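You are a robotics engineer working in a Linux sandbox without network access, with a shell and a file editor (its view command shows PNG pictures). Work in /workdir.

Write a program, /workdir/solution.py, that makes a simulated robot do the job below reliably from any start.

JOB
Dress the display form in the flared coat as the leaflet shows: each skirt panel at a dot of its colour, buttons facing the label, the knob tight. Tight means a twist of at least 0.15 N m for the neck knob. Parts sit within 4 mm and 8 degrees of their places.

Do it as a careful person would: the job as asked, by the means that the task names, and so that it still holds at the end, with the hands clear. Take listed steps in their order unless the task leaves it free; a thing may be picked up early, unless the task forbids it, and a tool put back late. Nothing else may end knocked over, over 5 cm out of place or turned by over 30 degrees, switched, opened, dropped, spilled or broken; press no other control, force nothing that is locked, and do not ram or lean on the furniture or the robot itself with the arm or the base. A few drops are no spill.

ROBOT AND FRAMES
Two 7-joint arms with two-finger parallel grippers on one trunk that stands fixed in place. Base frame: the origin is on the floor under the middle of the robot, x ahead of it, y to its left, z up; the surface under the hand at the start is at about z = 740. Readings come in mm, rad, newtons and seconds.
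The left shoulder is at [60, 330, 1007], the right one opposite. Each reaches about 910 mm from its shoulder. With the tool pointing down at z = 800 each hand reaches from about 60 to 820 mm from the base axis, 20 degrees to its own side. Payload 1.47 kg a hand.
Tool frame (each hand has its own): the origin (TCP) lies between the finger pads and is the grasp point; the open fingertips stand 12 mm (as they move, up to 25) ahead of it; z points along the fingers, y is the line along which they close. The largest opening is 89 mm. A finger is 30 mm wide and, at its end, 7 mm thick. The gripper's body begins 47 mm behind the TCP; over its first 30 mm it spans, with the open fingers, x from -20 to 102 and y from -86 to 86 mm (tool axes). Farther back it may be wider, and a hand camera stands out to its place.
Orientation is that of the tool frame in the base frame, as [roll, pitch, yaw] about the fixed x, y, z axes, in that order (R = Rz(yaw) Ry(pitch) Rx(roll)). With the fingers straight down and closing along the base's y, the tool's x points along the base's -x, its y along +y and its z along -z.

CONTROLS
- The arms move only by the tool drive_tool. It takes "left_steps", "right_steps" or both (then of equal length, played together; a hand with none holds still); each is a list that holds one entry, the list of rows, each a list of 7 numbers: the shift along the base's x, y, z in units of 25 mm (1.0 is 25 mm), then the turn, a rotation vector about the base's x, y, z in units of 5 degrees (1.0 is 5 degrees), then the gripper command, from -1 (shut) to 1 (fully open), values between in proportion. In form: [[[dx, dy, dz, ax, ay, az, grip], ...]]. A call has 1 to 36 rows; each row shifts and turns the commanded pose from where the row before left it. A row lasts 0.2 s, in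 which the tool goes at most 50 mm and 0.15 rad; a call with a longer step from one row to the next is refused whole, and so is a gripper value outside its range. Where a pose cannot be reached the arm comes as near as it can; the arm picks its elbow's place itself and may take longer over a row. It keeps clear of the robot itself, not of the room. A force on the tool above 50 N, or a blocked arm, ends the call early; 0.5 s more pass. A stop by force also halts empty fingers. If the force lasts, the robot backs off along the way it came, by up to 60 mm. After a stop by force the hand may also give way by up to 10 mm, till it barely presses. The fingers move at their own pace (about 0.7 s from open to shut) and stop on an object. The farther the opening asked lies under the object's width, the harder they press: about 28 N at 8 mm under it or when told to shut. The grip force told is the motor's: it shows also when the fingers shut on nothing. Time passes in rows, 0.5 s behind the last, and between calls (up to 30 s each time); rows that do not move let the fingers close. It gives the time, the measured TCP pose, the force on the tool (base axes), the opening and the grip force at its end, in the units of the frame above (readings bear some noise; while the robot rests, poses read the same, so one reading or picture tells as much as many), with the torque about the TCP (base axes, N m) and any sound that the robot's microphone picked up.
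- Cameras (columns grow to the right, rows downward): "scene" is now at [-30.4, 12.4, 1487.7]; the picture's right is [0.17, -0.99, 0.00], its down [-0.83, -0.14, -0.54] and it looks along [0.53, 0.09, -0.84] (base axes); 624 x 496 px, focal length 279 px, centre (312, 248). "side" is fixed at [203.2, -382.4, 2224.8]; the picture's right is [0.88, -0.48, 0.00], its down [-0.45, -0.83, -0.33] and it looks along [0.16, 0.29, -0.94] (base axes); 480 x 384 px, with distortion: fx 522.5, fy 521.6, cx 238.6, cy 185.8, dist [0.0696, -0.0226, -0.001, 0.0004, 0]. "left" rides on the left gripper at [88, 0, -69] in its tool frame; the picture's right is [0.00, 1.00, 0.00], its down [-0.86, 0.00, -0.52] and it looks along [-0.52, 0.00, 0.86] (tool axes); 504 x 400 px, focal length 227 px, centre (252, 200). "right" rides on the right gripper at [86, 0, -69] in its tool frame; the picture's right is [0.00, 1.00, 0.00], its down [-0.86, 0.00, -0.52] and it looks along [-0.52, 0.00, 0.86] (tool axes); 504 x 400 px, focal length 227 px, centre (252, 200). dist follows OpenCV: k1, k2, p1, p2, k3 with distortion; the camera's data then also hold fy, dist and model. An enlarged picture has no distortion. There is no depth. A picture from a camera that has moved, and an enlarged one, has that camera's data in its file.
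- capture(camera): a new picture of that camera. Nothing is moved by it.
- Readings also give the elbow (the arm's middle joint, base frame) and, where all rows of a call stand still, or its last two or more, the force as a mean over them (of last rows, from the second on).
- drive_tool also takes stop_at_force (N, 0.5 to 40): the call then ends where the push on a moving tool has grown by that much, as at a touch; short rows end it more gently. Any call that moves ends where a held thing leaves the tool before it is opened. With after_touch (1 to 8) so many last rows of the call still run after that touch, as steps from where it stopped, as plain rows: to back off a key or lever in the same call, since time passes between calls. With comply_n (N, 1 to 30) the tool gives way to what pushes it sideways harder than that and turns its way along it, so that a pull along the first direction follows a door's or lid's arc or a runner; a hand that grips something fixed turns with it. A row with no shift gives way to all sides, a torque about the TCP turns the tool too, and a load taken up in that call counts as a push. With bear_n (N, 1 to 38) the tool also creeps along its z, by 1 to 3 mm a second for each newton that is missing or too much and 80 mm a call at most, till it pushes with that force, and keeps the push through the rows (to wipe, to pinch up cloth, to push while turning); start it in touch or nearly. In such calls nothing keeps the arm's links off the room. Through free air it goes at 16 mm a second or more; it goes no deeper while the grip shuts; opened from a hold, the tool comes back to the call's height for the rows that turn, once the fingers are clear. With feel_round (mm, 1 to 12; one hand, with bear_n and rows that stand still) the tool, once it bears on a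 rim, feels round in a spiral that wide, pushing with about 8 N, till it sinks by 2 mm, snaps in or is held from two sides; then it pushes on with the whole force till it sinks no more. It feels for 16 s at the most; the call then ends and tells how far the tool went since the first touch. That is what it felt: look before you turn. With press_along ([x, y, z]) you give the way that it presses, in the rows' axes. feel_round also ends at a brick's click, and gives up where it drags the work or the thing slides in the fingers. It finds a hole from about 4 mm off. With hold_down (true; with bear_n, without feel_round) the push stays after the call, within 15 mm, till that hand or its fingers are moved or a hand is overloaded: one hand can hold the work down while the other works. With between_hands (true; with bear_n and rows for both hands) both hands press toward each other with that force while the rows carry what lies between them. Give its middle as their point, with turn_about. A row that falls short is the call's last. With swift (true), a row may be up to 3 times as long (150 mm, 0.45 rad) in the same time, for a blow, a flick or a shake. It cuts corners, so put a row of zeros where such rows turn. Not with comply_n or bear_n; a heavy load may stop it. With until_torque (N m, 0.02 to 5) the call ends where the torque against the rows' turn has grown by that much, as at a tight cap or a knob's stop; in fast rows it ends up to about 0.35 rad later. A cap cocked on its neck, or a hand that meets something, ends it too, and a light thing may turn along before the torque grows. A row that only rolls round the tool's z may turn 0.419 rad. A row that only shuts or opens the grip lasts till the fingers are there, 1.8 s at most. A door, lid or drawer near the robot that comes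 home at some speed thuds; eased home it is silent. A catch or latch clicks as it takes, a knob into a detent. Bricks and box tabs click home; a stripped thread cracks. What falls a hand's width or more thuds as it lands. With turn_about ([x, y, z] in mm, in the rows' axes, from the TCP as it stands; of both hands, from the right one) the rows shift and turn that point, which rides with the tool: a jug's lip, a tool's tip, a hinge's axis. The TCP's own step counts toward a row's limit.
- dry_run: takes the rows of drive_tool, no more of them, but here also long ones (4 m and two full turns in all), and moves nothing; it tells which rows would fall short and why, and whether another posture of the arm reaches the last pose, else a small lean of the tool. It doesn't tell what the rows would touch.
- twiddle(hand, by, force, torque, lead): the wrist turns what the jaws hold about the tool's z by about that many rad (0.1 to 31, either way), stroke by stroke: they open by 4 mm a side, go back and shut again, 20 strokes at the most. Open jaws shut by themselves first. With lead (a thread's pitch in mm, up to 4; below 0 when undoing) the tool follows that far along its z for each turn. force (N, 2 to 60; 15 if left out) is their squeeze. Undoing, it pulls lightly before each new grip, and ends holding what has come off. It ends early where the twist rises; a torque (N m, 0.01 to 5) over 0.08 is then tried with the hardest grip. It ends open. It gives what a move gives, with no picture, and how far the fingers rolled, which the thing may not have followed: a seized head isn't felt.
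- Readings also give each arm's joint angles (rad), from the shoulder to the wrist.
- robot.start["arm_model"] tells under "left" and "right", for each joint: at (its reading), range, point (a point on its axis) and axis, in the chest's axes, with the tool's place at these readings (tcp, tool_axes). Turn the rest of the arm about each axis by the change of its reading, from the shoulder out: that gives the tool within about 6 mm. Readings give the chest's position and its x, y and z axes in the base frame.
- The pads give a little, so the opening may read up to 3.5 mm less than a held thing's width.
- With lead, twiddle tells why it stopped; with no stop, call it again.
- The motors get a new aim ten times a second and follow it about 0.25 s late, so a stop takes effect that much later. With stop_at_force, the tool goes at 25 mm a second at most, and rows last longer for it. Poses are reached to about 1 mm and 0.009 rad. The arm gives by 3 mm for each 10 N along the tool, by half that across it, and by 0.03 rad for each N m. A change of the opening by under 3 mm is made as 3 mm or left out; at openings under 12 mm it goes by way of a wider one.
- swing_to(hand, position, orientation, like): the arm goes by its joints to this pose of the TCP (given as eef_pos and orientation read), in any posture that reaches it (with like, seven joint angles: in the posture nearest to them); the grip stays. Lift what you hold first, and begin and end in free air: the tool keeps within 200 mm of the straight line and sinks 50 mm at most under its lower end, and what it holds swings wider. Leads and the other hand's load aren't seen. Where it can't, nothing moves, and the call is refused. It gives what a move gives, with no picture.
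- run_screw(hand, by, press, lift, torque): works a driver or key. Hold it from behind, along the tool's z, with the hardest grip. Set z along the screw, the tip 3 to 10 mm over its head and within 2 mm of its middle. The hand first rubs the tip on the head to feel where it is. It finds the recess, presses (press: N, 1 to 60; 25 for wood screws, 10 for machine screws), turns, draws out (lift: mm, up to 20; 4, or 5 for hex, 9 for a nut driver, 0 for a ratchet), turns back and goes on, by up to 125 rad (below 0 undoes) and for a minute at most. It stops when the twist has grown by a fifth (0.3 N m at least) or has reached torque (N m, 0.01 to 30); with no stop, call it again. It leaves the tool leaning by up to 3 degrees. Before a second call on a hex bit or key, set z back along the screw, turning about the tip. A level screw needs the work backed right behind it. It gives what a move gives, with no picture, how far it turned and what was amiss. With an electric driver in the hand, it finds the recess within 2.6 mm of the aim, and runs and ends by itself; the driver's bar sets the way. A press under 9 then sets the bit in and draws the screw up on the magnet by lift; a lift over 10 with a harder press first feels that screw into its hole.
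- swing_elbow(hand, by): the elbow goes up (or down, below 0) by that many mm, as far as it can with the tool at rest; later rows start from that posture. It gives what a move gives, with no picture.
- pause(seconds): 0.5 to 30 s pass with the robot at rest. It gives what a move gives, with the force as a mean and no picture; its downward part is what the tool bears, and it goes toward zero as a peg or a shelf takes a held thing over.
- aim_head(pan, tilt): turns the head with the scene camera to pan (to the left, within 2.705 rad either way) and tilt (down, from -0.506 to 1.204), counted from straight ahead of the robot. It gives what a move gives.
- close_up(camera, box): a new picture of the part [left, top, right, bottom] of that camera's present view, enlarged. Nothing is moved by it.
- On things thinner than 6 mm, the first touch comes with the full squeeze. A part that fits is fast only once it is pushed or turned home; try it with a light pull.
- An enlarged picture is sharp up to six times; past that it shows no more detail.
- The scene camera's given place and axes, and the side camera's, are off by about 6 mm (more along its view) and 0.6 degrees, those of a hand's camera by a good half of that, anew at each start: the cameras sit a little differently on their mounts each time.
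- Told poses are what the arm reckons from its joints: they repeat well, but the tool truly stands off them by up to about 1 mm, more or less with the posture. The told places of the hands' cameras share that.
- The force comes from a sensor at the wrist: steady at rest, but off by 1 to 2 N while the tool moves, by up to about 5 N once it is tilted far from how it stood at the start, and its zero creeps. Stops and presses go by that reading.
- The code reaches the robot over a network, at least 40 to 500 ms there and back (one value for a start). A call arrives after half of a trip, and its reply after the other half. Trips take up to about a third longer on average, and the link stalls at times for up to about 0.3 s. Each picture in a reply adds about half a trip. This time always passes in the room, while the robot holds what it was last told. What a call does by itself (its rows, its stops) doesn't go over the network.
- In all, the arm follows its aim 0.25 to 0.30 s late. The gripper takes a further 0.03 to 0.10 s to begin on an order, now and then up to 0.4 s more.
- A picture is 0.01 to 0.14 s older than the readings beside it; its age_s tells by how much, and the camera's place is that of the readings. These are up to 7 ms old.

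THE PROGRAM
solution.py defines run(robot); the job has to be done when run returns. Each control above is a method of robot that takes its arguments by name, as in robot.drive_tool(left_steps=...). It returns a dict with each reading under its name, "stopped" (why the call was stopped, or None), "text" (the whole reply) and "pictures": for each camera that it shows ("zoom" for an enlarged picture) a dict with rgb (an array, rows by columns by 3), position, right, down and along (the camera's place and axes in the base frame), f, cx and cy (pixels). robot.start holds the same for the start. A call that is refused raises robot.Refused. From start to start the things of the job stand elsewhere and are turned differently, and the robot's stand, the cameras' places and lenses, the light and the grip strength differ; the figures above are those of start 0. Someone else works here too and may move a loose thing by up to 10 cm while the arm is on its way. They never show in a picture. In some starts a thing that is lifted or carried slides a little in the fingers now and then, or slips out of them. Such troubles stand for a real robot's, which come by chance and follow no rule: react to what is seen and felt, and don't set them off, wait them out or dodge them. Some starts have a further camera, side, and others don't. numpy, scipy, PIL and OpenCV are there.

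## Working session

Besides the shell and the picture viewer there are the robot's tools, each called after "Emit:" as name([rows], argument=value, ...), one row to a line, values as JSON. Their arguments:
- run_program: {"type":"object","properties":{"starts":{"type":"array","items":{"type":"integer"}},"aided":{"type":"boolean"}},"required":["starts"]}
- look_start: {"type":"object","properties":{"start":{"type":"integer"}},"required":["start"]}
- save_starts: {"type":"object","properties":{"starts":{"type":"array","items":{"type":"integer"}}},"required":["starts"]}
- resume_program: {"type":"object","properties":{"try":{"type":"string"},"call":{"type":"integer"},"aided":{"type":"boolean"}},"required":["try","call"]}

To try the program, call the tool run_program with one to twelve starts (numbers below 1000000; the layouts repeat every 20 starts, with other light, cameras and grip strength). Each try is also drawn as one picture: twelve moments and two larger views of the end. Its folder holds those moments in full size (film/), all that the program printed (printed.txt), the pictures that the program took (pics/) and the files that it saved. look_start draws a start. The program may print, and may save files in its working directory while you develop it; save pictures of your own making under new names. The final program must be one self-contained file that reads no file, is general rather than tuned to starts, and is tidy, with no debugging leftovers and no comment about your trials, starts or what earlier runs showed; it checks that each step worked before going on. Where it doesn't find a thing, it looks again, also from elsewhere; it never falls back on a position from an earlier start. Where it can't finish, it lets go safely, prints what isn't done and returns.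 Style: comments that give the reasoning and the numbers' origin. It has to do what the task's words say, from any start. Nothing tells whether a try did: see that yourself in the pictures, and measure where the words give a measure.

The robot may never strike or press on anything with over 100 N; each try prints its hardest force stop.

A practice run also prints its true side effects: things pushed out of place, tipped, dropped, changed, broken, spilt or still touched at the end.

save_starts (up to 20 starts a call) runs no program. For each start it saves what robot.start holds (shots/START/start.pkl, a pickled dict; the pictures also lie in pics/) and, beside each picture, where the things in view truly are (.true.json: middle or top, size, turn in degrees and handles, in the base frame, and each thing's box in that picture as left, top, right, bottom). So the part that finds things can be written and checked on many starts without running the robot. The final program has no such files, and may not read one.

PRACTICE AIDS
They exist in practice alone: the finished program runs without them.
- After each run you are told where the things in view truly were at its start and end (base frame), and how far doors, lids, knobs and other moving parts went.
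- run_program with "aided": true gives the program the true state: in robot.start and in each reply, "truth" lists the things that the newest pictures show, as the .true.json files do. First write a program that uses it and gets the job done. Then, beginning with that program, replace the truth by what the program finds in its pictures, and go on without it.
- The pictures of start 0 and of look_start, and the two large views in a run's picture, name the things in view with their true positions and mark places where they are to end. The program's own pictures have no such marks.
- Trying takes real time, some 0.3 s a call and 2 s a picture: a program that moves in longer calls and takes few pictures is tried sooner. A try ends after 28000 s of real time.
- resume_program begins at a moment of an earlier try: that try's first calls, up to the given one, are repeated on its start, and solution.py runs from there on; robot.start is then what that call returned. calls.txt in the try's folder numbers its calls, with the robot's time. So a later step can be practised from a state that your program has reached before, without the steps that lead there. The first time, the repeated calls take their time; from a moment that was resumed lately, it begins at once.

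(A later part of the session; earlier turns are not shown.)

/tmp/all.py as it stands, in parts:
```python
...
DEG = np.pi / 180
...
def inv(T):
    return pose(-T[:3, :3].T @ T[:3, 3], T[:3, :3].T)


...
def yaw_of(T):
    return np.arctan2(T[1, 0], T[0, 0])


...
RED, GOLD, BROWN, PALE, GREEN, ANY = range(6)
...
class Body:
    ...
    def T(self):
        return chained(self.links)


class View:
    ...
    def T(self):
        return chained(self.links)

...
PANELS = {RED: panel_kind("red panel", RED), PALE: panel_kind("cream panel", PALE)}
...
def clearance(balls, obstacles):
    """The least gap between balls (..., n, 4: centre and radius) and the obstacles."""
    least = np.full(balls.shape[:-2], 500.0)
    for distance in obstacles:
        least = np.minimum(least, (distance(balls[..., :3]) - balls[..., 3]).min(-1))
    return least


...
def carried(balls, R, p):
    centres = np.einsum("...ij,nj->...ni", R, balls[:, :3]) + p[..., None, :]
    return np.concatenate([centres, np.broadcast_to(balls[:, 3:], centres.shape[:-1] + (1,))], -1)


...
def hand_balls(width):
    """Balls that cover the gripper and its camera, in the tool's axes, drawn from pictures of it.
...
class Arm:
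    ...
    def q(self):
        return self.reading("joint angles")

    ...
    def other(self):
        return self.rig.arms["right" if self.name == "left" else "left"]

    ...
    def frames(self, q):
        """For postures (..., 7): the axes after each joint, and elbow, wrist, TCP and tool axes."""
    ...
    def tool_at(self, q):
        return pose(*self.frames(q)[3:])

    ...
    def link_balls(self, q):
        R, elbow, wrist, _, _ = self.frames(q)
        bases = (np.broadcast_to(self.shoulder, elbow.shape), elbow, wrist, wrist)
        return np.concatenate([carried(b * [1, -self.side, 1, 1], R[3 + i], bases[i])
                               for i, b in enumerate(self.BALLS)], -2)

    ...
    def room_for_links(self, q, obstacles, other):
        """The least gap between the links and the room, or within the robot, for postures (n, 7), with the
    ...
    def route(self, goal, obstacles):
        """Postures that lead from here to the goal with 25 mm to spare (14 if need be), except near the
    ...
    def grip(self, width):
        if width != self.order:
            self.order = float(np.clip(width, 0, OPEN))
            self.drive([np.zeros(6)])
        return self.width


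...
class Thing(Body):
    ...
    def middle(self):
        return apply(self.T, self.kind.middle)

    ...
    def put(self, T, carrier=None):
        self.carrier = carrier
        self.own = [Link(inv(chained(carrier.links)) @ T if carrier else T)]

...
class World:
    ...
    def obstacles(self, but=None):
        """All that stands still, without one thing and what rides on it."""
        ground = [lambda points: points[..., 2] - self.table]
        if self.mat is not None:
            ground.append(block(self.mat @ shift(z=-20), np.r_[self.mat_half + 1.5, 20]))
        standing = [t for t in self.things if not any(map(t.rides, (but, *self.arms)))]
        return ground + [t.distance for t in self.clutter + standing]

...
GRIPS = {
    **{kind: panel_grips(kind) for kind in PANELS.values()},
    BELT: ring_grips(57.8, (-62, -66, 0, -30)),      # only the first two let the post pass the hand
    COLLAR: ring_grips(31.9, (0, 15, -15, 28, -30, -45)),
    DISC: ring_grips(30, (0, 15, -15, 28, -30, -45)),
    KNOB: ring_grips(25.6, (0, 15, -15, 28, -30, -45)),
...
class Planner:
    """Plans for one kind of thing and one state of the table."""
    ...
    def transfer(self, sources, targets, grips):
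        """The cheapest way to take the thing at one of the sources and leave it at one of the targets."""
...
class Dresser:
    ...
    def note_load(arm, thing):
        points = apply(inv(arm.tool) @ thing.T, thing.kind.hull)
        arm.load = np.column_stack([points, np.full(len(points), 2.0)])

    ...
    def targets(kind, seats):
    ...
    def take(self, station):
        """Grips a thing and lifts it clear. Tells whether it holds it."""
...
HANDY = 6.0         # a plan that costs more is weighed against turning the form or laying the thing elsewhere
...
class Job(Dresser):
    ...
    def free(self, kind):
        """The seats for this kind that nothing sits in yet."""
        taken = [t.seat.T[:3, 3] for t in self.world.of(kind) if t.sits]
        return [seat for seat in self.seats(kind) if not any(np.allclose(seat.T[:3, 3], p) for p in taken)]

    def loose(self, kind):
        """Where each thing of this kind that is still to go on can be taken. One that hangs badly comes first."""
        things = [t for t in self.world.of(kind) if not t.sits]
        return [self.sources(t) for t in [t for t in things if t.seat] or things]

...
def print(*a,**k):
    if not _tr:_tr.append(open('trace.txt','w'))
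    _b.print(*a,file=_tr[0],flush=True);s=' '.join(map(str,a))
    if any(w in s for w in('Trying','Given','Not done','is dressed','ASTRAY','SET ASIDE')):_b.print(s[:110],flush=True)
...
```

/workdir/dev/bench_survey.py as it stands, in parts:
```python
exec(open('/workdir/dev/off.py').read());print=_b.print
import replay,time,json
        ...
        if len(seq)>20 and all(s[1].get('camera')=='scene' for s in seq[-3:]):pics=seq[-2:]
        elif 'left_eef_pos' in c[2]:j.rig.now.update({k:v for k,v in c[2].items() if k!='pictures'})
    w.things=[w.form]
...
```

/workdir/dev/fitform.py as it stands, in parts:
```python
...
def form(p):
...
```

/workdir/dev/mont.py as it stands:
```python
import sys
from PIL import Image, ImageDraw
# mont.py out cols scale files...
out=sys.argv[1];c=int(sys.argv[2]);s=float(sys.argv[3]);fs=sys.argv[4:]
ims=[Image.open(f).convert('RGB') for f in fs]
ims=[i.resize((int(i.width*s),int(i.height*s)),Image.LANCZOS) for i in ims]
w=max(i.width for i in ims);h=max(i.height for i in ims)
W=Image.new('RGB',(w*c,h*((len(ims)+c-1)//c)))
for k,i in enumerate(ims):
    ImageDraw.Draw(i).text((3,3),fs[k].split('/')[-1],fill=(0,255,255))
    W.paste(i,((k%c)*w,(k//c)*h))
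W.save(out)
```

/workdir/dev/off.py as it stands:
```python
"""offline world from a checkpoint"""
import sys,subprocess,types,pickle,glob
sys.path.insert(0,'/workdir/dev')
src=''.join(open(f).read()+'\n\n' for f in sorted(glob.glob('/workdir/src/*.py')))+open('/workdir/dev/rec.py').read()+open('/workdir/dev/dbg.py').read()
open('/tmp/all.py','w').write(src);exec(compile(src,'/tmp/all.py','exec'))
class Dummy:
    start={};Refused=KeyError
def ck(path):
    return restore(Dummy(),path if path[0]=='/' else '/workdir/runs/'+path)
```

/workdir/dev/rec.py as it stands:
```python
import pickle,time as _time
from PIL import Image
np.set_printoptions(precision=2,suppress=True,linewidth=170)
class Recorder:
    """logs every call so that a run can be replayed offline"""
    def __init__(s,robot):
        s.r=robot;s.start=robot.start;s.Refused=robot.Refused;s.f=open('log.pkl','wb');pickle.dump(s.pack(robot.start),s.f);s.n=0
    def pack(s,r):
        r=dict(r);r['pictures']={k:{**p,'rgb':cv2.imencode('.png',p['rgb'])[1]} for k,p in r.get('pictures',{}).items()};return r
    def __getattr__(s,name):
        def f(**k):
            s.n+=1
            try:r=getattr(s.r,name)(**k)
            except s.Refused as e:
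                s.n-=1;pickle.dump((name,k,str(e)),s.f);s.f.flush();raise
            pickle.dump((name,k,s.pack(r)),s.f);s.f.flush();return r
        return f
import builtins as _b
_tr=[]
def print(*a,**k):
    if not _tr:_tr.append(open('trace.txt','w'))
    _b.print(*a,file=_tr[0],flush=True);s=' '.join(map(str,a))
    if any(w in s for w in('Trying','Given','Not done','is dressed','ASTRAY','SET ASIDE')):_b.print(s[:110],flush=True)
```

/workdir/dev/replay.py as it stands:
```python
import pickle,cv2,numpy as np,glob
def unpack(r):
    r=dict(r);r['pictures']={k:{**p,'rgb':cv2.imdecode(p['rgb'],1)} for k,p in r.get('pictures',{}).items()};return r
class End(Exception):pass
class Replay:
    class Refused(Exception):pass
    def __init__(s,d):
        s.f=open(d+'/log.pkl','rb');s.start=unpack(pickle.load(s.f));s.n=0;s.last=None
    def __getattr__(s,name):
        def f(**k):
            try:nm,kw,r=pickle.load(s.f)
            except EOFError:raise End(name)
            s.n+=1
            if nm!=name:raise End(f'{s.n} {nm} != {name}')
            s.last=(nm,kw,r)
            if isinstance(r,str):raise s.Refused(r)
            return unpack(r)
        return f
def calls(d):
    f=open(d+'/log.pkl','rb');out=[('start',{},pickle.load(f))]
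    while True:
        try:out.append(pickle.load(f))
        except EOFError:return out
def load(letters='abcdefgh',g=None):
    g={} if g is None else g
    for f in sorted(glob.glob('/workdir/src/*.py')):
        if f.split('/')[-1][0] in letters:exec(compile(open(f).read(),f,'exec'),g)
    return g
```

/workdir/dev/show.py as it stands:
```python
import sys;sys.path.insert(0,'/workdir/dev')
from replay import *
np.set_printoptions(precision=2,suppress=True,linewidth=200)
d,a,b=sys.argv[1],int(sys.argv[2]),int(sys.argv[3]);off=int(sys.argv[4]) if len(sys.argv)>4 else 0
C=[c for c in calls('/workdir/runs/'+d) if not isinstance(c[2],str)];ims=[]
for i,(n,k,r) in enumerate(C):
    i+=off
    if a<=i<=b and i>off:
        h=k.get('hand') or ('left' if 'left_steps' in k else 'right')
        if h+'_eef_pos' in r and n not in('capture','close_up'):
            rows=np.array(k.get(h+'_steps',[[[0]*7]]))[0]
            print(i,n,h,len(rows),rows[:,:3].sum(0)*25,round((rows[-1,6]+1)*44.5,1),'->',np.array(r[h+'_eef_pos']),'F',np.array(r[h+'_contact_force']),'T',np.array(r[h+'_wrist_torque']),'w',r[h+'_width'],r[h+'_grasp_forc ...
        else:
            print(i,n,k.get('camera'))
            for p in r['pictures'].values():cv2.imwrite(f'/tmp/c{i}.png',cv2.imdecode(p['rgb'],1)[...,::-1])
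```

Emit:
run_program(starts=[63,69,68,74])

```text
start 63: the program ran to its end; ended at 445 s after 246 calls; force stops 0; side effects: none; picture: runs/025_start63/film.png
truly, at the start (base frame, mm): skirt panel middle [458.0, 273.0, 755.0], turned 180.0 degrees; skirt panel middle [524.0, 273.0, 755.0], turned 180.0 degrees; skirt panel middle [590.0, 273.0, 755.0], turned 180.0 degrees; skirt panel middle [656.0, 273.0, 755.0], turned 180.0 degrees; skirt panel middle [722.0, 273.0, 755.0], turned 180.0 degrees; skirt panel middle [458.0, -153.0, 755.0], turned 0.0 degrees; skirt panel middle [524.0, -153.0, 755.0], turned 0.0 degrees; skirt panel middle [590.0, -153.0, 755.0], turned 0.0 degrees; skirt panel middle [656.0, -153.0, 755.0], turned 0.0 degrees; skirt panel middle [722.0, -153.0, 755.0], turned 0.0 degrees; coat sleeve middle [670.0, 457.0, 816.0], turned 90.0 degrees; coat sleeve middle [670.0, 393.0, 816.0], turned -90.0 degrees; waist belt middle [721.0, -362.0, 755.0], turned -166.0 degrees; coat bodice middle [536.0, 574.0, 767.0], turned -40.0 degrees; stand collar middle [458.0, -331.0, 755.0], turned 104.0 degrees; neck disc middle [481.0, -386.0, 751.0], turned -91.0 degrees
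truly, at the end (base frame, mm): skirt panel middle [595.0, 109.0, 830.0], turned -164.0 degrees; skirt panel middle [557.0, 62.0, 830.0], turned -92.0 degrees; skirt panel middle [661.0, 57.0, 830.0], turned 88.0 degrees; skirt panel middle [623.0, 9.0, 830.0], turned 16.0 degrees; skirt panel middle [566.0, 30.0, 830.0], turned -56.0 degrees; skirt panel middle [458.0, -153.0, 755.0], turned 0.0 degrees; skirt panel middle [524.0, -153.0, 755.0], turned 0.0 degrees; skirt panel middle [590.0, -153.0, 755.0], turned 0.0 degrees; skirt panel middle [656.0, -153.0, 755.0], turned 0.0 degrees; skirt panel middle [722.0, -153.0, 755.0], turned 0.0 degrees; coat sleeve middle [670.0, 456.0, 816.0], turned 90.0 degrees; coat sleeve middle [670.0, 393.0, 816.0], turned -90.0 degrees; waist belt middle [721.0, -362.0, 755.0], turned -166.0 degrees; coat bodice middle [536.0, 574.0, 767.0], turned -40.0 degrees; stand collar middle [458.0, -331.0, 755.0], turned 104.0 degrees; neck disc middle [481.0, -386.0, 751.0], turned -91.0 degrees
[187 327s] ASTRAY red panel [644.  27. 831.] on form
Given up: the red panel is not to be found again.
Not done: 1 x red panel, 5 x cream panel, 1 x belt, 1 x bodice, 2 x sleeve, 1 x collar, 1 x neck disc, 1 x kno

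start 69: the program ran to its end; ended at 63 s after 30 calls; force stops 0; side effects: none; picture: runs/025_start69/film.png
truly, at the start (base frame, mm): skirt panel middle [458.0, 273.0, 755.0], turned 180.0 degrees; skirt panel middle [524.0, 273.0, 755.0], turned 180.0 degrees; skirt panel middle [590.0, 273.0, 755.0], turned 180.0 degrees; skirt panel middle [656.0, 273.0, 755.0], turned 180.0 degrees; skirt panel middle [722.0, 273.0, 755.0], turned 180.0 degrees; skirt panel middle [458.0, -153.0, 755.0], turned 0.0 degrees; skirt panel middle [524.0, -153.0, 755.0], turned 0.0 degrees; skirt panel middle [590.0, -153.0, 755.0], turned 0.0 degrees; skirt panel middle [656.0, -153.0, 755.0], turned 0.0 degrees; skirt panel middle [722.0, -153.0, 755.0], turned 0.0 degrees; coat sleeve middle [670.0, 457.0, 816.0], turned 90.0 degrees; coat sleeve middle [670.0, 393.0, 816.0], turned -90.0 degrees; waist belt middle [756.0, -389.0, 752.0], turned -99.0 degrees; coat bodice middle [837.0, 369.0, 767.0], turned -99.0 degrees; stand collar middle [505.0, -385.0, 753.0], turned -98.0 degrees; neck disc middle [527.0, -305.0, 753.0], turned -50.0 degrees
truly, at the end (base frame, mm): skirt panel middle [458.0, 273.0, 755.0], turned 180.0 degrees; skirt panel middle [524.0, 273.0, 755.0], turned 180.0 degrees; skirt panel middle [590.0, 273.0, 755.0], turned 180.0 degrees; skirt panel middle [656.0, 273.0, 755.0], turned 180.0 degrees; skirt panel middle [722.0, 273.0, 755.0], turned 180.0 degrees; skirt panel middle [458.0, -153.0, 755.0], turned 0.0 degrees; skirt panel middle [524.0, -153.0, 755.0], turned 0.0 degrees; skirt panel middle [590.0, -153.0, 755.0], turned 0.0 degrees; skirt panel middle [656.0, -153.0, 755.0], turned 0.0 degrees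; skirt panel middle [722.0, -153.0, 755.0], turned 0.0 degrees; coat sleeve middle [670.0, 457.0, 816.0], turned 90.0 degrees; coat sleeve middle [670.0, 393.0, 816.0], turned -90.0 degrees; waist belt middle [756.0, -389.0, 752.0], turned -99.0 degrees; coat bodice middle [837.0, 369.0, 767.0], turned -99.0 degrees; stand collar middle [505.0, -385.0, 753.0], turned -98.0 degrees; neck disc middle [527.0, -305.0, 753.0], turned -50.0 degrees
Given up: the FRONT label is not to be seen.
Not done: 5 x red panel, 5 x cream panel, 1 x belt, 1 x bodice, 2 x sleeve, 1 x collar, 1 x neck disc, 1 x kno

start 68: the program ran to its end; ended at 1438 s after 660 calls; force stops 0; side effects: none; picture: runs/025_start68/film.png
truly, at the start (base frame, mm): skirt panel middle [308.0, 173.0, 755.0], turned 180.0 degrees; skirt panel middle [374.0, 173.0, 755.0], turned 180.0 degrees; skirt panel middle [440.0, 173.0, 755.0], turned 180.0 degrees; skirt panel middle [506.0, 173.0, 755.0], turned 180.0 degrees; skirt panel middle [572.0, 173.0, 755.0], turned 180.0 degrees; skirt panel middle [308.0, -253.0, 755.0], turned 0.0 degrees; skirt panel middle [374.0, -253.0, 755.0], turned 0.0 degrees; skirt panel middle [440.0, -253.0, 755.0], turned 0.0 degrees; skirt panel middle [506.0, -253.0, 755.0], turned 0.0 degrees; skirt panel middle [572.0, -253.0, 755.0], turned 0.0 degrees; coat sleeve middle [520.0, 357.0, 816.0], turned 90.0 degrees; coat sleeve middle [520.0, 293.0, 816.0], turned -90.0 degrees; waist belt middle [349.0, -474.0, 755.0], turned 165.0 degrees; coat bodice middle [609.0, 300.0, 799.0], turned -165.0 degrees; stand collar middle [465.0, -397.0, 755.0], turned -134.0 degrees; neck disc middle [498.0, -467.0, 753.0], turned -78.0 degrees
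truly, at the end (base frame, mm): skirt panel middle [407.0, -39.0, 830.0], turned -91.0 degrees; skirt panel middle [445.0, 11.0, 830.0], turned -163.0 degrees; skirt panel middle [502.0, -72.0, 830.0], turned 53.0 degrees; skirt panel middle [503.0, -10.0, 830.0], turned 125.0 degrees; skirt panel middle [443.0, -90.0, 830.0], turned -19.0 degrees; skirt panel middle [477.0, 10.0, 830.0], turned 161.0 degrees; skirt panel middle [475.0, -90.0, 830.0], turned 17.0 degrees; skirt panel middle [418.0, -8.0, 830.0], turned -127.0 degrees; skirt panel middle [512.0, -41.0, 830.0], turned 89.0 degrees; skirt panel middle [417.0, -70.0, 830.0], turned -55.0 degrees; coat sleeve middle [459.0, -89.0, 941.0], turned -92.0 degrees; coat sleeve middle [462.0, 9.0, 941.0], turned 88.0 degrees; waist belt middle [460.0, -40.0, 898.0], turned 164.0 degrees; coat bodice middle [460.0, -40.0, 954.0], turned -92.0 degrees; stand collar middle [460.0, -41.0, 993.0], turned -45.0 degrees; neck disc middle [460.0, -39.0, 1008.0], turned 10.0 degrees
Trying again: there is no clear way for the left arm.
Trying again: there is no clear way for the left arm.
[237 478s] SET ASIDE cream panel
[237 478s] ASTRAY cream panel [ 333. -198.  760.] None
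Trying again: there is no clear way for the left arm.
Trying again: there is no clear way for the left arm.
[267 568s] SET ASIDE cream panel
[267 568s] ASTRAY cream panel [ 334. -198.  760.] None
The form is dressed and the knob is tight.

start 74: the program ran to its end; ended at 1108 s after 617 calls; force stops 0; side effects: none; picture: runs/025_start74/film.png
truly, at the start (base frame, mm): skirt panel middle [408.0, 223.0, 755.0], turned 180.0 degrees; skirt panel middle [474.0, 223.0, 755.0], turned 180.0 degrees; skirt panel middle [540.0, 223.0, 755.0], turned 180.0 degrees; skirt panel middle [606.0, 223.0, 755.0], turned 180.0 degrees; skirt panel middle [672.0, 223.0, 755.0], turned 180.0 degrees; skirt panel middle [408.0, -203.0, 755.0], turned 0.0 degrees; skirt panel middle [474.0, -203.0, 755.0], turned 0.0 degrees; skirt panel middle [540.0, -203.0, 755.0], turned 0.0 degrees; skirt panel middle [606.0, -203.0, 755.0], turned 0.0 degrees; skirt panel middle [672.0, -203.0, 755.0], turned 0.0 degrees; coat sleeve middle [620.0, 407.0, 816.0], turned 90.0 degrees; coat sleeve middle [620.0, 343.0, 816.0], turned -90.0 degrees; waist belt middle [458.0, -369.0, 755.0], turned 61.0 degrees; coat bodice middle [706.0, 442.0, 799.0], turned 79.0 degrees; stand collar middle [379.0, -369.0, 755.0], turned -78.0 degrees; neck disc middle [650.0, -412.0, 753.0], turned 68.0 degrees
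truly, at the end (base frame, mm): skirt panel middle [507.0, 10.0, 830.0], turned -90.0 degrees; skirt panel middle [602.0, -21.0, 830.0], turned 54.0 degrees; skirt panel middle [543.0, -40.0, 830.0], turned -18.0 degrees; skirt panel middle [603.0, 40.0, 830.0], turned 126.0 degrees; skirt panel middle [544.0, 60.0, 830.0], turned -162.0 degrees; skirt panel middle [575.0, -40.0, 830.0], turned 18.0 degrees; skirt panel middle [612.0, 10.0, 830.0], turned 90.0 degrees; skirt panel middle [577.0, 60.0, 830.0], turned 162.0 degrees; skirt panel middle [517.0, -21.0, 830.0], turned -54.0 degrees; skirt panel middle [517.0, 41.0, 830.0], turned -126.0 degrees; coat sleeve middle [559.0, -40.0, 941.0], turned -91.0 degrees; coat sleeve middle [561.0, 59.0, 941.0], turned 89.0 degrees; waist belt middle [560.0, 10.0, 898.0], turned 63.0 degrees; coat bodice middle [560.0, 9.0, 954.0], turned -91.0 degrees; stand collar middle [560.0, 9.0, 993.0], turned -135.0 degrees; neck disc middle [560.0, 9.0, 1008.0], turned 105.0 degrees
The form is dressed and the knob is tight.
```

View /workdir/runs/025_start74/film.png

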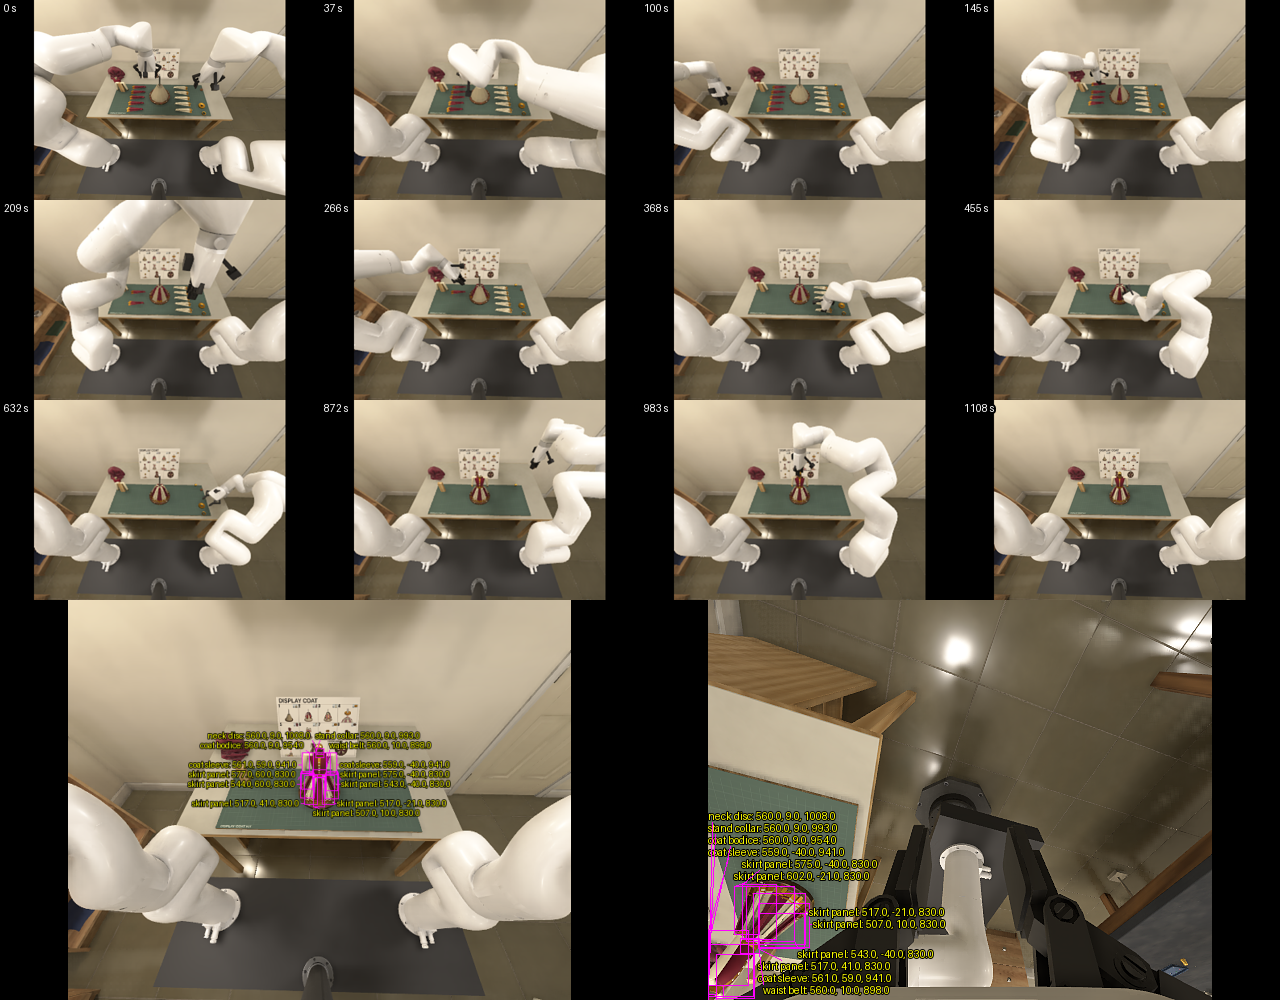

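```bash
cd /workdir; grep -v -E "refit|sight|carried|stopped:|checkpoint" runs/025_start74/trace.txt | cut -c1-170 | tail -42; echo; sed -n '/take red panel/,$p' runs/025_start63/trace.txt | tail -28 | cut -c1-190; ls runs/025_start63 | tail -12
```

```text
[370 586s]   review red panel 0.27 [ 0.8 -0.7 -0.3 -0.2  0.4  0.5] 2
[370 586s]   review red panel 0.09 [ 0.   0.  -0.3  0.2  0.1 -0.3] 2
[370 586s]   review red panel 0.18 [ 0.6 -0.3 -0.  -0.5  0.4  1. ] 3
[370 586s]   review red panel 0.14 [-0.1  0.1 -0.5  0.1  0.1 -0.2] 2
[370 586s]   review cream panel 0.15 [ 0.4 -0.3  0.3  0.3  0.1 -0.5] 3
[370 586s]   review cream panel 0.18 [ 0.7  0.3  0.1 -0.   0.3 -0.2] 2
[370 586s]   review cream panel 0.12 [ 0.4 -0.2  0.2  0.3  0.4 -0. ] 2
[370 586s]   review cream panel 0.18 [ 0.5  0.2  0.5 -0.1  0.1 -0.1] 3
[370 586s]   review cream panel 0.19 [ 0.6 -0.2  0.5 -0.1  0.1  0.3] 2
[380 614s] take form left True cost 0.0 grip [0] w 6.7 F [  0.1  -0.3 -13. ]
[385 619s] FORM turned 72 [558.9   9.7 765.1] 179.8
[396 640s] take belt right True cost 0.0 grip [0] w 57.9 F [ 0.2 -0.8 -0.2]
[414 665s] INSPECT belt True [-0.5 -0.2  0.4  0.1 -0.2  0.1] form [560.    9.9 765.1] 179.7
[421 677s] take bodice left False cost 0.0 grip [19] w 37.8 F [-0.3 -0.5  0.5]
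[428 688s] take bodice left True cost 0.1 grip [19] w 22.1 F [ 0.  -0.3 -0.3]
[447 715s] INSPECT bodice True [ 0.4  0.7  0.3  0.  -0.3  0.1] form [559.6   9.5 764.8] 179.7
[456 731s] take sleeve left True cost 0.0 grip [2] w 21.1 F [-0.4 -0.4  0.7]
[473 754s] INSPECT sleeve True [-0.1 -0.1  0.7 -0.6  0.9  0.6] form [559.7   9.7 765.1] 179.8
[481 770s] take sleeve left True cost 0.0 grip [4] w 20.8 F [-0.1 -0.7  0.5]
[498 797s] INSPECT sleeve True [ 0.2  0.4  0.3 -0.6  2.   0.1] form [560.4   9.7 765.1] 179.6
[508 812s]   review belt 0.25 [-0.8 -0.2 -0.5 -0.9  0.3 -0.3] 3
[508 812s]   review bodice 0.19 [ 0.1  0.3 -0.6 -0.1  0.  -0.2] 3
[508 812s]   review sleeve 0.26 [ 0.5  0.1  0.7 -0.4  1.8 -0.3] 3
[508 812s]   review sleeve 0.29 [ 0.5  0.1  0.7 -0.6  2.  -0.4] 3
[518 832s] take collar right True cost 0.0 grip [2] w 31.7 F [ 0.2 -0.1  0.1]
[533 850s] INSPECT collar True [0.  0.5 0.2 0.4 0.2 0.1] form [559.8   8.7 765.3] 179.8
[544 868s] take neck disc right True cost 0.0 grip [0] w 29.4 F [ 0.2 -0.4 -0.1]
[570 899s] INSPECT neck disc True [ 0.8  0.1  0.6  0.2 -0.5 -0. ] form [559.8   8.9 765.6] 179.8
[579 913s] take knob right True cost 0.0 grip [0] w 25.9 F [ 0.1 -0.1 -0.8]
[589] twiddle 31 16.232 6 None [559.9, 10.1, 1043.2]
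[591 984s] INSPECT knob True [-0.1 -0.6  2.7 -0.2 -0.1  0.3] form [559.9   8.8 765.7] 179.8
[593] twiddle 31 15.708 6 None [559.5, 9.5, 1041.7]
[595 1045s] INSPECT knob True [-0.  -0.4  0.1 -0.2 -0.  -0. ] form [559.9   8.9 765.7] 179.8
[597] twiddle 31 5.934 4 the twist at the wrist rose to the torque asked for [559.8, 10.0, 1039.8]
[598 1083s] INSPECT knob True [ 0.3 -0.2 -0.4  0.1 -0.1 -0. ] form [559.8   8.8 765.7] 179.8
[602 1086s] INSPECT knob True [ 0.4 -0.3 -0.3  0.1 -0.4  0. ] form [559.8   8.8 765.7] 179.8
[616 1108s]   review collar 0.16 [ 0.1  0.5 -0.5  0.3 -0.1 -0. ] 3
[616 1108s]   review neck disc 0.19 [ 0.4 -0.1 -0.6 -0.7 -0.2 -0. ] 3
[616 1108s]   review knob 0.13 [ 0.2 -0.  -0.5  0.4  0.  -0. ] 3
[616 1108s]   review sleeve 0.33 [ 0.1  0.1  1.  -0.2  1.7 -0.4] 2
[616 1108s]   review sleeve 0.45 [ 1.3  0.3  1.2 -0.5  1.9  0.2] 2
The form is dressed and the knob is tight.

[139 257s]   sight [22.5 -0.6 33.9 -0.1 -2.  -0. ] F [0.1 0.3 0.8] w 10.1
[142 260s] refit red panel 0.89 2 moved [-0.  -0.2  0.1 -0.1 -0.2  0.3]
[142 260s]   sight [-0.  -0.3 11.7 -0.2 -2.7  0.1] F [0.1 0.2 0.9] w 10.1
[145 264s] refit red panel 0.88 2 moved [-0.2 -0.1 -0.1  0.1 -0.1  0. ]
[145 264s]   sight [-0.1  0.1  1.6 -0.2 -2.5 -0.1] F [ 0.1 -0.1  1.1] w 10.1
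[149 268s] refit red panel 0.98 2 moved [-0.1 -0.1 -1.9  0.5  2.4 -0.1]
[149 268s] INSPECT red panel True [ 0.1 -0.1 -0.3  0.2 -0.1 -0.3] form [608.9  59.1 764.7] -38.3
[149 268s] checkpoint  326
[156 278s] refit red panel 0.91 2 moved [-0.2 -1.1 -0.3 -0.3  0.2  0. ]
[160 287s] take red panel left True cost 0.0 grip [0] w 10.1 F [0.5 0.6 0.9]
[162 287s] refit red panel 0.81 2 moved [ 0.8 -0.6 -0.2 -0.1  0.2  0.5]
   carried: strays(direct) 17 dq 5.6
[165 293s] refit red panel 0.88 1 moved [ 0.2  0.1  0.1 -0.2  0.3  0.1]
[165 293s]   sight [20.7  0.9 31.5 -0.5 -2.2 -0.1] F [0.6 0.2 0.5] w 10.1
[167 295s] refit red panel 0.91 1 moved [ 0.1 -0.1  0.1  0.1  0.   0.1]
[167 295s]   sight [-0.4  0.8 11.7 -0.  -2.6  0.2] F [0.6 0.3 0.5] w 10.1
[169 299s] refit red panel 0.88 1 moved [-0.2 -0.  -0.2 -0.1 -0.  -0. ]
[169 299s]   sight [-0.3 -0.2  1.  -0.2 -2.6  0.3] F [ 0.3 -0.2  0.5] w 10.1
[172 302s] refit red panel 0.95 1 moved [ 0.1  0.3 -1.4  0.4  2.8 -0.6]
[172 302s] INSPECT red panel True [-0.3  0.1 -0.4  0.1  0.1  0. ] form [608.5  59.3 764.7] -38.6
[172 302s] checkpoint  364
[187 327s] refit red panel 0.16 3 moved [-2.1 -3.5  1.3  0.5  0.7  0. ]
[187 327s] ASTRAY red panel [644.  27. 831.] on form
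[187 327s] checkpoint  384
[209] second look red panel 0.61 [909. 622. 752.] [-0.81 -0.49 -0.33] -> None [np.float64(0.47)] 60
[212] second look red panel 0.58 [960. 508. 756.] [-0.89  0.37 -0.26] -> None [np.float64(0.41)] 60
Given up: the red panel is not to be found again.
Not done: 1 x red panel, 5 x cream panel, 1 x belt, 1 x bodice, 2 x sleeve, 1 x collar, 1 x neck disc, 1 x knob.
o0145_sight.jpg
o0149_inspect.jpg
o0156_refit.jpg
o0165_sight.jpg
o0167_sight.jpg
o0169_sight.jpg
o0172_inspect.jpg
o0187_refit.jpg
pics
printed.txt
solution.py
trace.txt
```

View /workdir/runs/025_start63/o0187_refit.jpg

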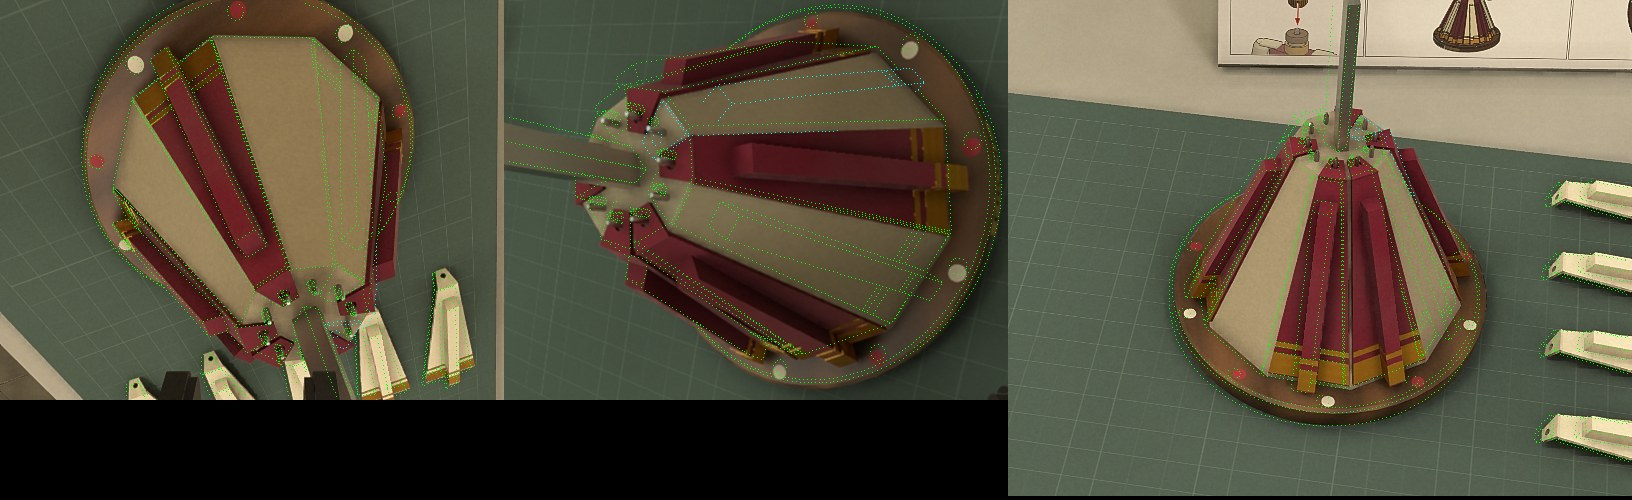

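```bash
cd /workdir/dev && python show.py 025_start69 0 30 | grep -E "close|capt" | tr '\n' ';'; python mont.py /tmp/m.png 4 0.78 $(python show.py 025_start69 0 30 | grep -E "close_up (left|right)|capture (left|right)" | awk '{print "/tmp/c"$1".png"}'); grep -B12 -A3 "no clear way" ../runs/025_start68/trace.txt | grep -v -E "sight|refit" | cut -c1-160 | head -50
```

```text
5 capture scene;6 close_up scene;9 close_up left;12 close_up left;14 close_up left;16 close_up left;22 close_up right;24 close_up right;26 close_up right;28 close_up right;[214 420s] INSPECT cream panel True [ 0.6 -0.  -0.1 -0.1  0.2  0.5] form [460.4 -40.5 764.6] 179.8
[214 420s] checkpoint  462
[221]    stopped: stopped in row 8 (left hand): the force on the tool changed by as much as was asked; the commanded pose now lies on the row's line, as far alo
[224 445s] take cream panel left True cost 1.0 grip [0] w 10.1 F [ 0.  -0.4  0.5]
Trying again: there is no clear way for the left arm.
Trying again: there is no clear way for the left arm.
   carried: strays(direct) 26 dq 2.0
[235]    stopped: stopped in row 15 (left hand): the force on the tool changed by as much as was asked; the commanded pose now lies on the row's line, as far al
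[237 478s] SET ASIDE cream panel
[237 478s] ASTRAY cream panel [ 333. -198.  760.] None
[237 478s] checkpoint  522
[244] second look cream panel 0.97 [ 333. -199.  756.] [0.88 0.   0.47] -> (array([ 333., -199.,  755.]), array([ 0.88, -0.  ,  0.47])) [np.float64(0.87)] 10
[244 493s] FOUND cream panel [ 333. -199.  755.] up [ 0.88 -0.    0.47]
[244 493s] checkpoint  535
Trying again: there is no clear way for the left arm.
[256 538s] take cream panel left True cost 0.1 grip [0] w 10.1 F [ 0.2 -0.2  0.7]
Trying again: there is no clear way for the left arm.
   carried: strays(direct) 19 dq 1.8
[265]    stopped: stopped in row 15 (left hand): the force on the tool changed by as much as was asked; the commanded pose now lies on the row's line, as far al
[267 568s] SET ASIDE cream panel
```

View /tmp/m.png

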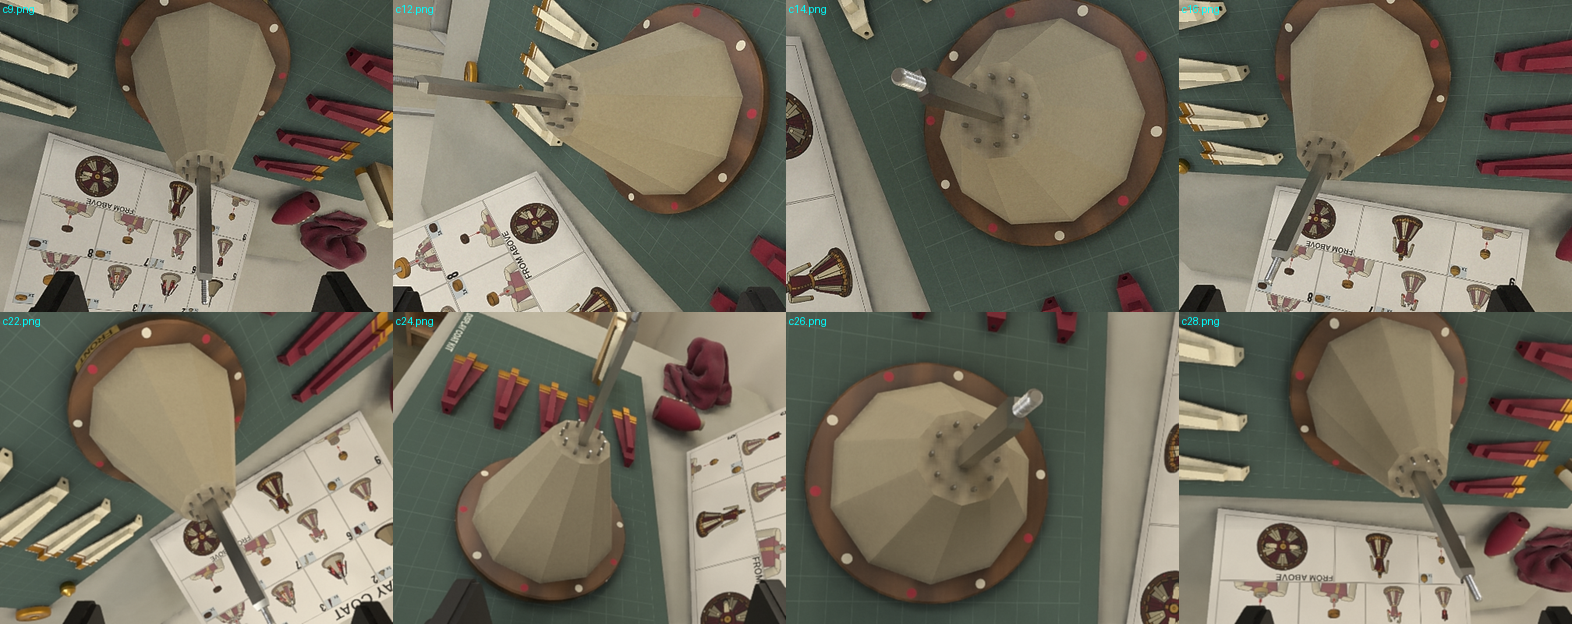

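```bash
cd /workdir/dev && grep -B6 -A4 "FORM turned" ../runs/025_start63/trace.txt | cut -c1-170; python show.py 025_start63 106 128 | cut -c1-220
```

```text
[104 197s]   sight [ 0.   0.4  0.8 -0.1 -2.5  0.2] F [0.9 0.3 0.4] w 10.1
[108 201s] refit red panel 0.94 2 moved [-0.9  0.2 -1.4  0.2  2.2 -0.3]
[108 201s] INSPECT red panel True [-0.5  0.4 -0.4  0.  -0.3  0.1] form [609.3  59.4 765.5] 180.0
[108 201s] checkpoint  242
[119 230s] take form left True cost 0.0 grip [0] w 12.7 F [-0.5  1.  -2.2]
[120]    stopped: stopped in row 7 (left hand): the force on the tool changed by as much as was asked; the commanded pose now lies on the row's line, as far along as the 
[124 236s] FORM turned 144 [609.6  60.  765.6] -38.2
[129 244s] refit red panel 0.9 2 moved [ 0.   0.1 -0.2 -0.2  0.4 -0.2]
[133 252s] take red panel left True cost 0.0 grip [0] w 10.1 F [0.4 0.2 0.6]
[135 252s] refit red panel 0.81 2 moved [-0.  -0.4 -1.1  0.4 -0.5 -0.2]
   carried: strays(direct) 13 dq 4.5
106 drive_tool left 5 [ -8.51 -25.43  36.14] 24.1 -> [572.7 -52.7 869.7] F [0.8 0.1 0.5] T [-0.05  0.09  0.06] w 23.9 0.1 
107 close_up left
108 close_up scene
109 drive_tool left 1 [0. 0. 0.] 25.0 -> [572.7 -52.7 869.8] F [0.8 0.3 0.6] T [-0.09  0.09  0.06] w 23.9 0.0 
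110 swing_to left 1 [0 0 0] 44.5 -> [ 254.2  -99.8 1249.2] F [0.7 0.2 0.7] T [-0.04  0.08  0.  ] w 23.9 0.0 
111 swing_to left 1 [0 0 0] 44.5 -> [ 608.9   58.4 1068.4] F [0.6 0.3 0.7] T [-0.06  0.06  0.02] w 23.9 0.0 
112 close_up left
113 close_up scene
114 drive_tool left 3 [  0.42   0.42 -54.72] 25.0 -> [ 610.    59.5 1013.4] F [0.2 0.2 0.4] T [-0.05  0.01  0.  ] w 23.9 0.0 
115 drive_tool left 8 [ -0.02   0.01 -15.  ] 25.0 -> [610.   59.1 998.6] F [0.5 0.2 0.4] T [-0.05  0.06  0.01] w 23.9 0.0 
116 drive_tool left 1 [0. 0. 0.] 0.0 -> [609.8  59.1 998.7] F [-0.2  0.3  0.6] T [-0.04  0.03  0.01] w 6.8 28.0 
117 drive_tool left 1 [0.44 0.05 4.21] 0.0 -> [609.8  59.1 998.7] F [ 0.3 -0.6 -7.9] T [-0.14  0.07 -0.01] w 6.8 27.9 
118 drive_tool left 36 [-0.83  0.31  4.  ] 0.0 -> [ 610.5   60.1 1005.9] F [ 0.8  1.2 -2.6] T [-0.05  0.04 -0.26] w 11.2 27.8 
119 drive_tool left 4 [-0.01 -0.17 -0.  ] 0.0 -> [ 609.7   59.4 1006.1] F [-0.5  1.  -2.2] T [-0.07  0.   -0.21] w 12.7 28.2 
120 drive_tool left 7 [  0.    0.  -10.4] 0.0 -> [ 609.6   59.4 1005.9] F [ 0.8 -0.1  0.6] T [-0.01  0.12 -0.08] w 12.7 27.9 stopped in row 7 (left hand): the force on the tool changed by as much as was asked; the comman
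121 drive_tool left 1 [0. 0. 0.] 25.0 -> [ 609.6   59.5 1006. ] F [0.4 0.4 0.6] T [-0.08  0.04  0.01] w 24.3 0.1 
122 drive_tool left 7 [-0.31 -0.38 70.  ] 25.0 -> [ 609.9   58.6 1076. ] F [0.3 0.1 0.6] T [-0.04  0.02  0.01] w 24.3 0.1 
123 close_up left
124 close_up scene
125 drive_tool left 1 [0. 0. 0.] 24.1 -> [ 609.9   58.7 1075.9] F [0.3 0.3 0.6] T [-0.08  0.02  0.  ] w 24.3 0.0 
126 swing_to left 1 [0 0 0] 44.5 -> [565.1 654.8 986.4] F [ 0.7 -0.1  0.4] T [-0.02  0.1   0.04] w 24.3 0.0 
127 swing_to left 1 [0 0 0] 44.5 -> [456.7 263.1 830. ] F [0.4 0.2 0.6] T [-0.05  0.04 -0.02] w 24.3 0.1 
128 close_up left
```

```bash
cd /workdir/dev && cat > /tmp/q.py <<'E'
exec(open('/workdir/dev/off.py').read());print=_b.print
import time
j=ck('025_start68/ck0214.pkl');w=j.world;kind=PANELS[PALE]
print('free faces',[round(yaw_of(w.form.T@s.T)/DEG) for s in j.free(kind)],[s[0].thing.middle.round(0) for s in j.loose(kind)])
P=Planner(w,kind);tg=j.targets(kind,j.free(kind))
for src in j.loose(kind):
    p=P.transfer(src,tg,GRIPS[kind])
    if p:print(src[0].thing.middle.round(0),round(p.cost,1),p.take.arm.name,round(yaw_of(p.leave.stop.T)/DEG),p.take.q_out,p.leave.q_out,round(p.take.cost,1),round(p.leave.cost,1))
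p=max((P.transfer(s,tg,GRIPS[kind]) for s in j.loose(kind)),key=lambda p:p.cost if p and p.cost<HANDY else -1)
arm=p.take.arm;t=p.take.stop.thing;q=p.take.q_out;T=arm.tool_at(q)
j.rig.now.update({'left_joint angles':q,'left_eef_pos':T[:3,3],'left_orientation':Rotation.from_matrix(T[:3,:3]).as_euler('xyz'),'left_width':10,'right_joint angles':Arm.REST})
t.put(T@inv(p.take.grip.T),arm);j.note_load(arm,t)
ob=w.obstacles();names=['table','mat']+['clutter']*len(w.clutter)+[x.kind.name for x in w.things if x is not t]
def who(q):
    _,_,_,p,R=arm.frames(q);hand=carried(np.vstack([hand_balls(arm.width),arm.load]),R,p)
    r=[(float(min(clearance(hand,[o]),clearance(arm.link_balls(q),[o])).round(0)),n) for o,n in zip(ob,names)]
    return p.round(0),sorted(r)[:2],arm.room_for_links(q[None],[],arm.other.q)+15
for x in np.linspace(q,p.leave.q_out,10):print(who(x))
t0=time.time();print(arm.route(p.leave.q_out,ob),time.time()-t0)
E
python /tmp/q.py; python show.py 025_start68 215 232 | cut -c1-200
```

```text
free faces [-144, -72, 0, 144] [array([ 439., -253.,  755.]), array([ 373., -253.,  755.]), array([ 570., -253.,  755.]), array([ 504., -253.,  755.])]
[ 439. -253.  755.] 0.5 right -72 [-1.29 -0.45  1.5   2.49  0.75  0.81 -1.91] [-0.63  0.49  0.69  2.06  0.83  1.23 -2.33] 0.0 0.0
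[ 373. -253.  755.] 1.9 left -144 [ 1.05  0.82  0.06  1.22 -0.1   1.16  2.69] [ 0.71  0.8   0.83  1.66 -1.38  1.9   2.5 ] 1.0 0.5
[ 570. -253.  755.] 0.3 right -72 [ 0.98  0.5  -0.9   2.02  0.62  0.88 -1.84] [ 0.81  0.63 -0.97  2.    1.35  1.82 -2.59] 0.0 0.0
[ 504. -253.  755.] 0.4 right -72 [-0.45  0.18  0.62  2.31 -0.05  0.67 -1.36] [-0.63  0.49  0.69  2.06  0.83  1.23 -2.33] 0.0 0.0
(array([ 373., -241.,  830.]), [(34.0, 'cream panel'), (44.0, 'mat')], array([129.62]))
(array([ 362., -209.,  813.]), [(17.0, 'mat'), (26.0, 'table')], array([127.66]))
(array([ 354., -178.,  803.]), [(-2.0, 'mat'), (7.0, 'table')], array([125.48]))
(array([ 351., -151.,  799.]), [(-13.0, 'mat'), (-4.0, 'table')], array([123.11]))
(array([ 351., -129.,  802.]), [(-18.0, 'mat'), (-9.0, 'table')], array([119.96]))
(array([ 355., -111.,  810.]), [(-15.0, 'mat'), (-6.0, 'table')], array([109.04]))
(array([361., -99., 823.]), [(-7.0, 'mat'), (2.0, 'table')], array([97.93]))
(array([368., -93., 840.]), [(7.0, 'mat'), (8.0, 'red panel')], array([86.92]))
(array([376., -93., 862.]), [(11.0, 'red panel'), (17.0, 'form')], array([75.22]))
(array([382., -97., 889.]), [(20.0, 'red panel'), (23.0, 'red panel')], array([61.69]))
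[array([ 0.69,  0.35,  0.78,  2.02, -1.18,  1.65,  2.28]), array([ 0.71,  0.8 ,  0.83,  1.66, -1.38,  1.9 ,  2.5 ])] 0.5277063846588135
215 swing_to left 1 [0 0 0] 44.5 -> [ 518.2  182.9 1240.8] F [ 0.8 -0.2  0.2] T [ 0.04  0.09 -0.09] w 24.0 0.0 
216 swing_to left 1 [0 0 0] 44.5 -> [ 626.1 -105.8 1080.2] F [-0.1  0.1  1. ] T [ 0.02  0.05 -0.02] w 24.0 0.0 
217 swing_to left 1 [0 0 0] 44.5 -> [ 370.9 -244.6  828.6] F [-0.2 -0.5  0.7] T [ 0.07 -0.03 -0.02] w 24.0 0.0 
218 close_up left
219 close_up scene
220 drive_tool left 2 [  0.12   1.91 -31.34] 24.1 -> [ 372.2 -241.7  798.2] F [ 0.1 -0.4  0.5] T [0.07 0.01 0.01] w 24.0 0.0 
221 drive_tool left 8 [  0.02   1.26 -14.95] 24.1 -> [ 372.7 -241.2  783. ] F [ 0.  -0.5  0.7] T [ 0.07 -0.01  0.  ] w 24.0 0.1 stopped in row 8 (left hand): the force on the tool changed by as much a
222 drive_tool left 1 [-0.   -0.06  0.7 ] 24.1 -> [ 372.7 -241.2  784.1] F [-0.1 -0.4  0.7] T [ 0.06 -0.01  0.  ] w 24.0 0.0 
223 drive_tool left 1 [0. 0. 0.] 1.1 -> [ 372.7 -241.2  784.2] F [ 0.2 -0.5  0.8] T [0.08 0.   0.02] w 10.1 28.6 
224 drive_tool left 10 [ 0.    0.06 45.5 ] 1.1 -> [ 372.1 -240.6  830.2] F [ 0.  -0.4  0.5] T [ 0.07  0.   -0.01] w 10.1 28.2 
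225 close_up left
226 close_up scene
227 swing_to left 1 [0 0 0] 44.5 -> [ 357.8 -123.5  850.7] F [-0.2 -0.1  0.4] T [ 0.01 -0.02 -0.03] w 10.1 27.5 
228 swing_to left 1 [0 0 0] 44.5 -> [ 373.1 -101.8  906.9] F [-0.3 -0.5  0.4] T [ 0.03  0.   -0.01] w 10.1 27.8 
229 drive_tool left 3 [ 6.67  0.25 39.46] 1.1 -> [ 375.9 -101.8  925.1] F [-0.3 -0.2  0.6] T [-0.01  0.03 -0.05] w 10.1 28.3 
230 close_up left
231 drive_tool left 1 [2.5  1.77 8.14] 1.1 -> [ 376.1 -101.7  924.9] F [-0.3 -0.2  0.5] T [ 0.01  0.02 -0.05] w 10.1 27.8 
232 swing_to left 1 [0 0 0] 44.5 -> [ 348.8 -128.3  899.5] F [-0.7 -0.5  0.1] T [ 0.05 -0.07 -0.03] w 10.1 27.4 
```

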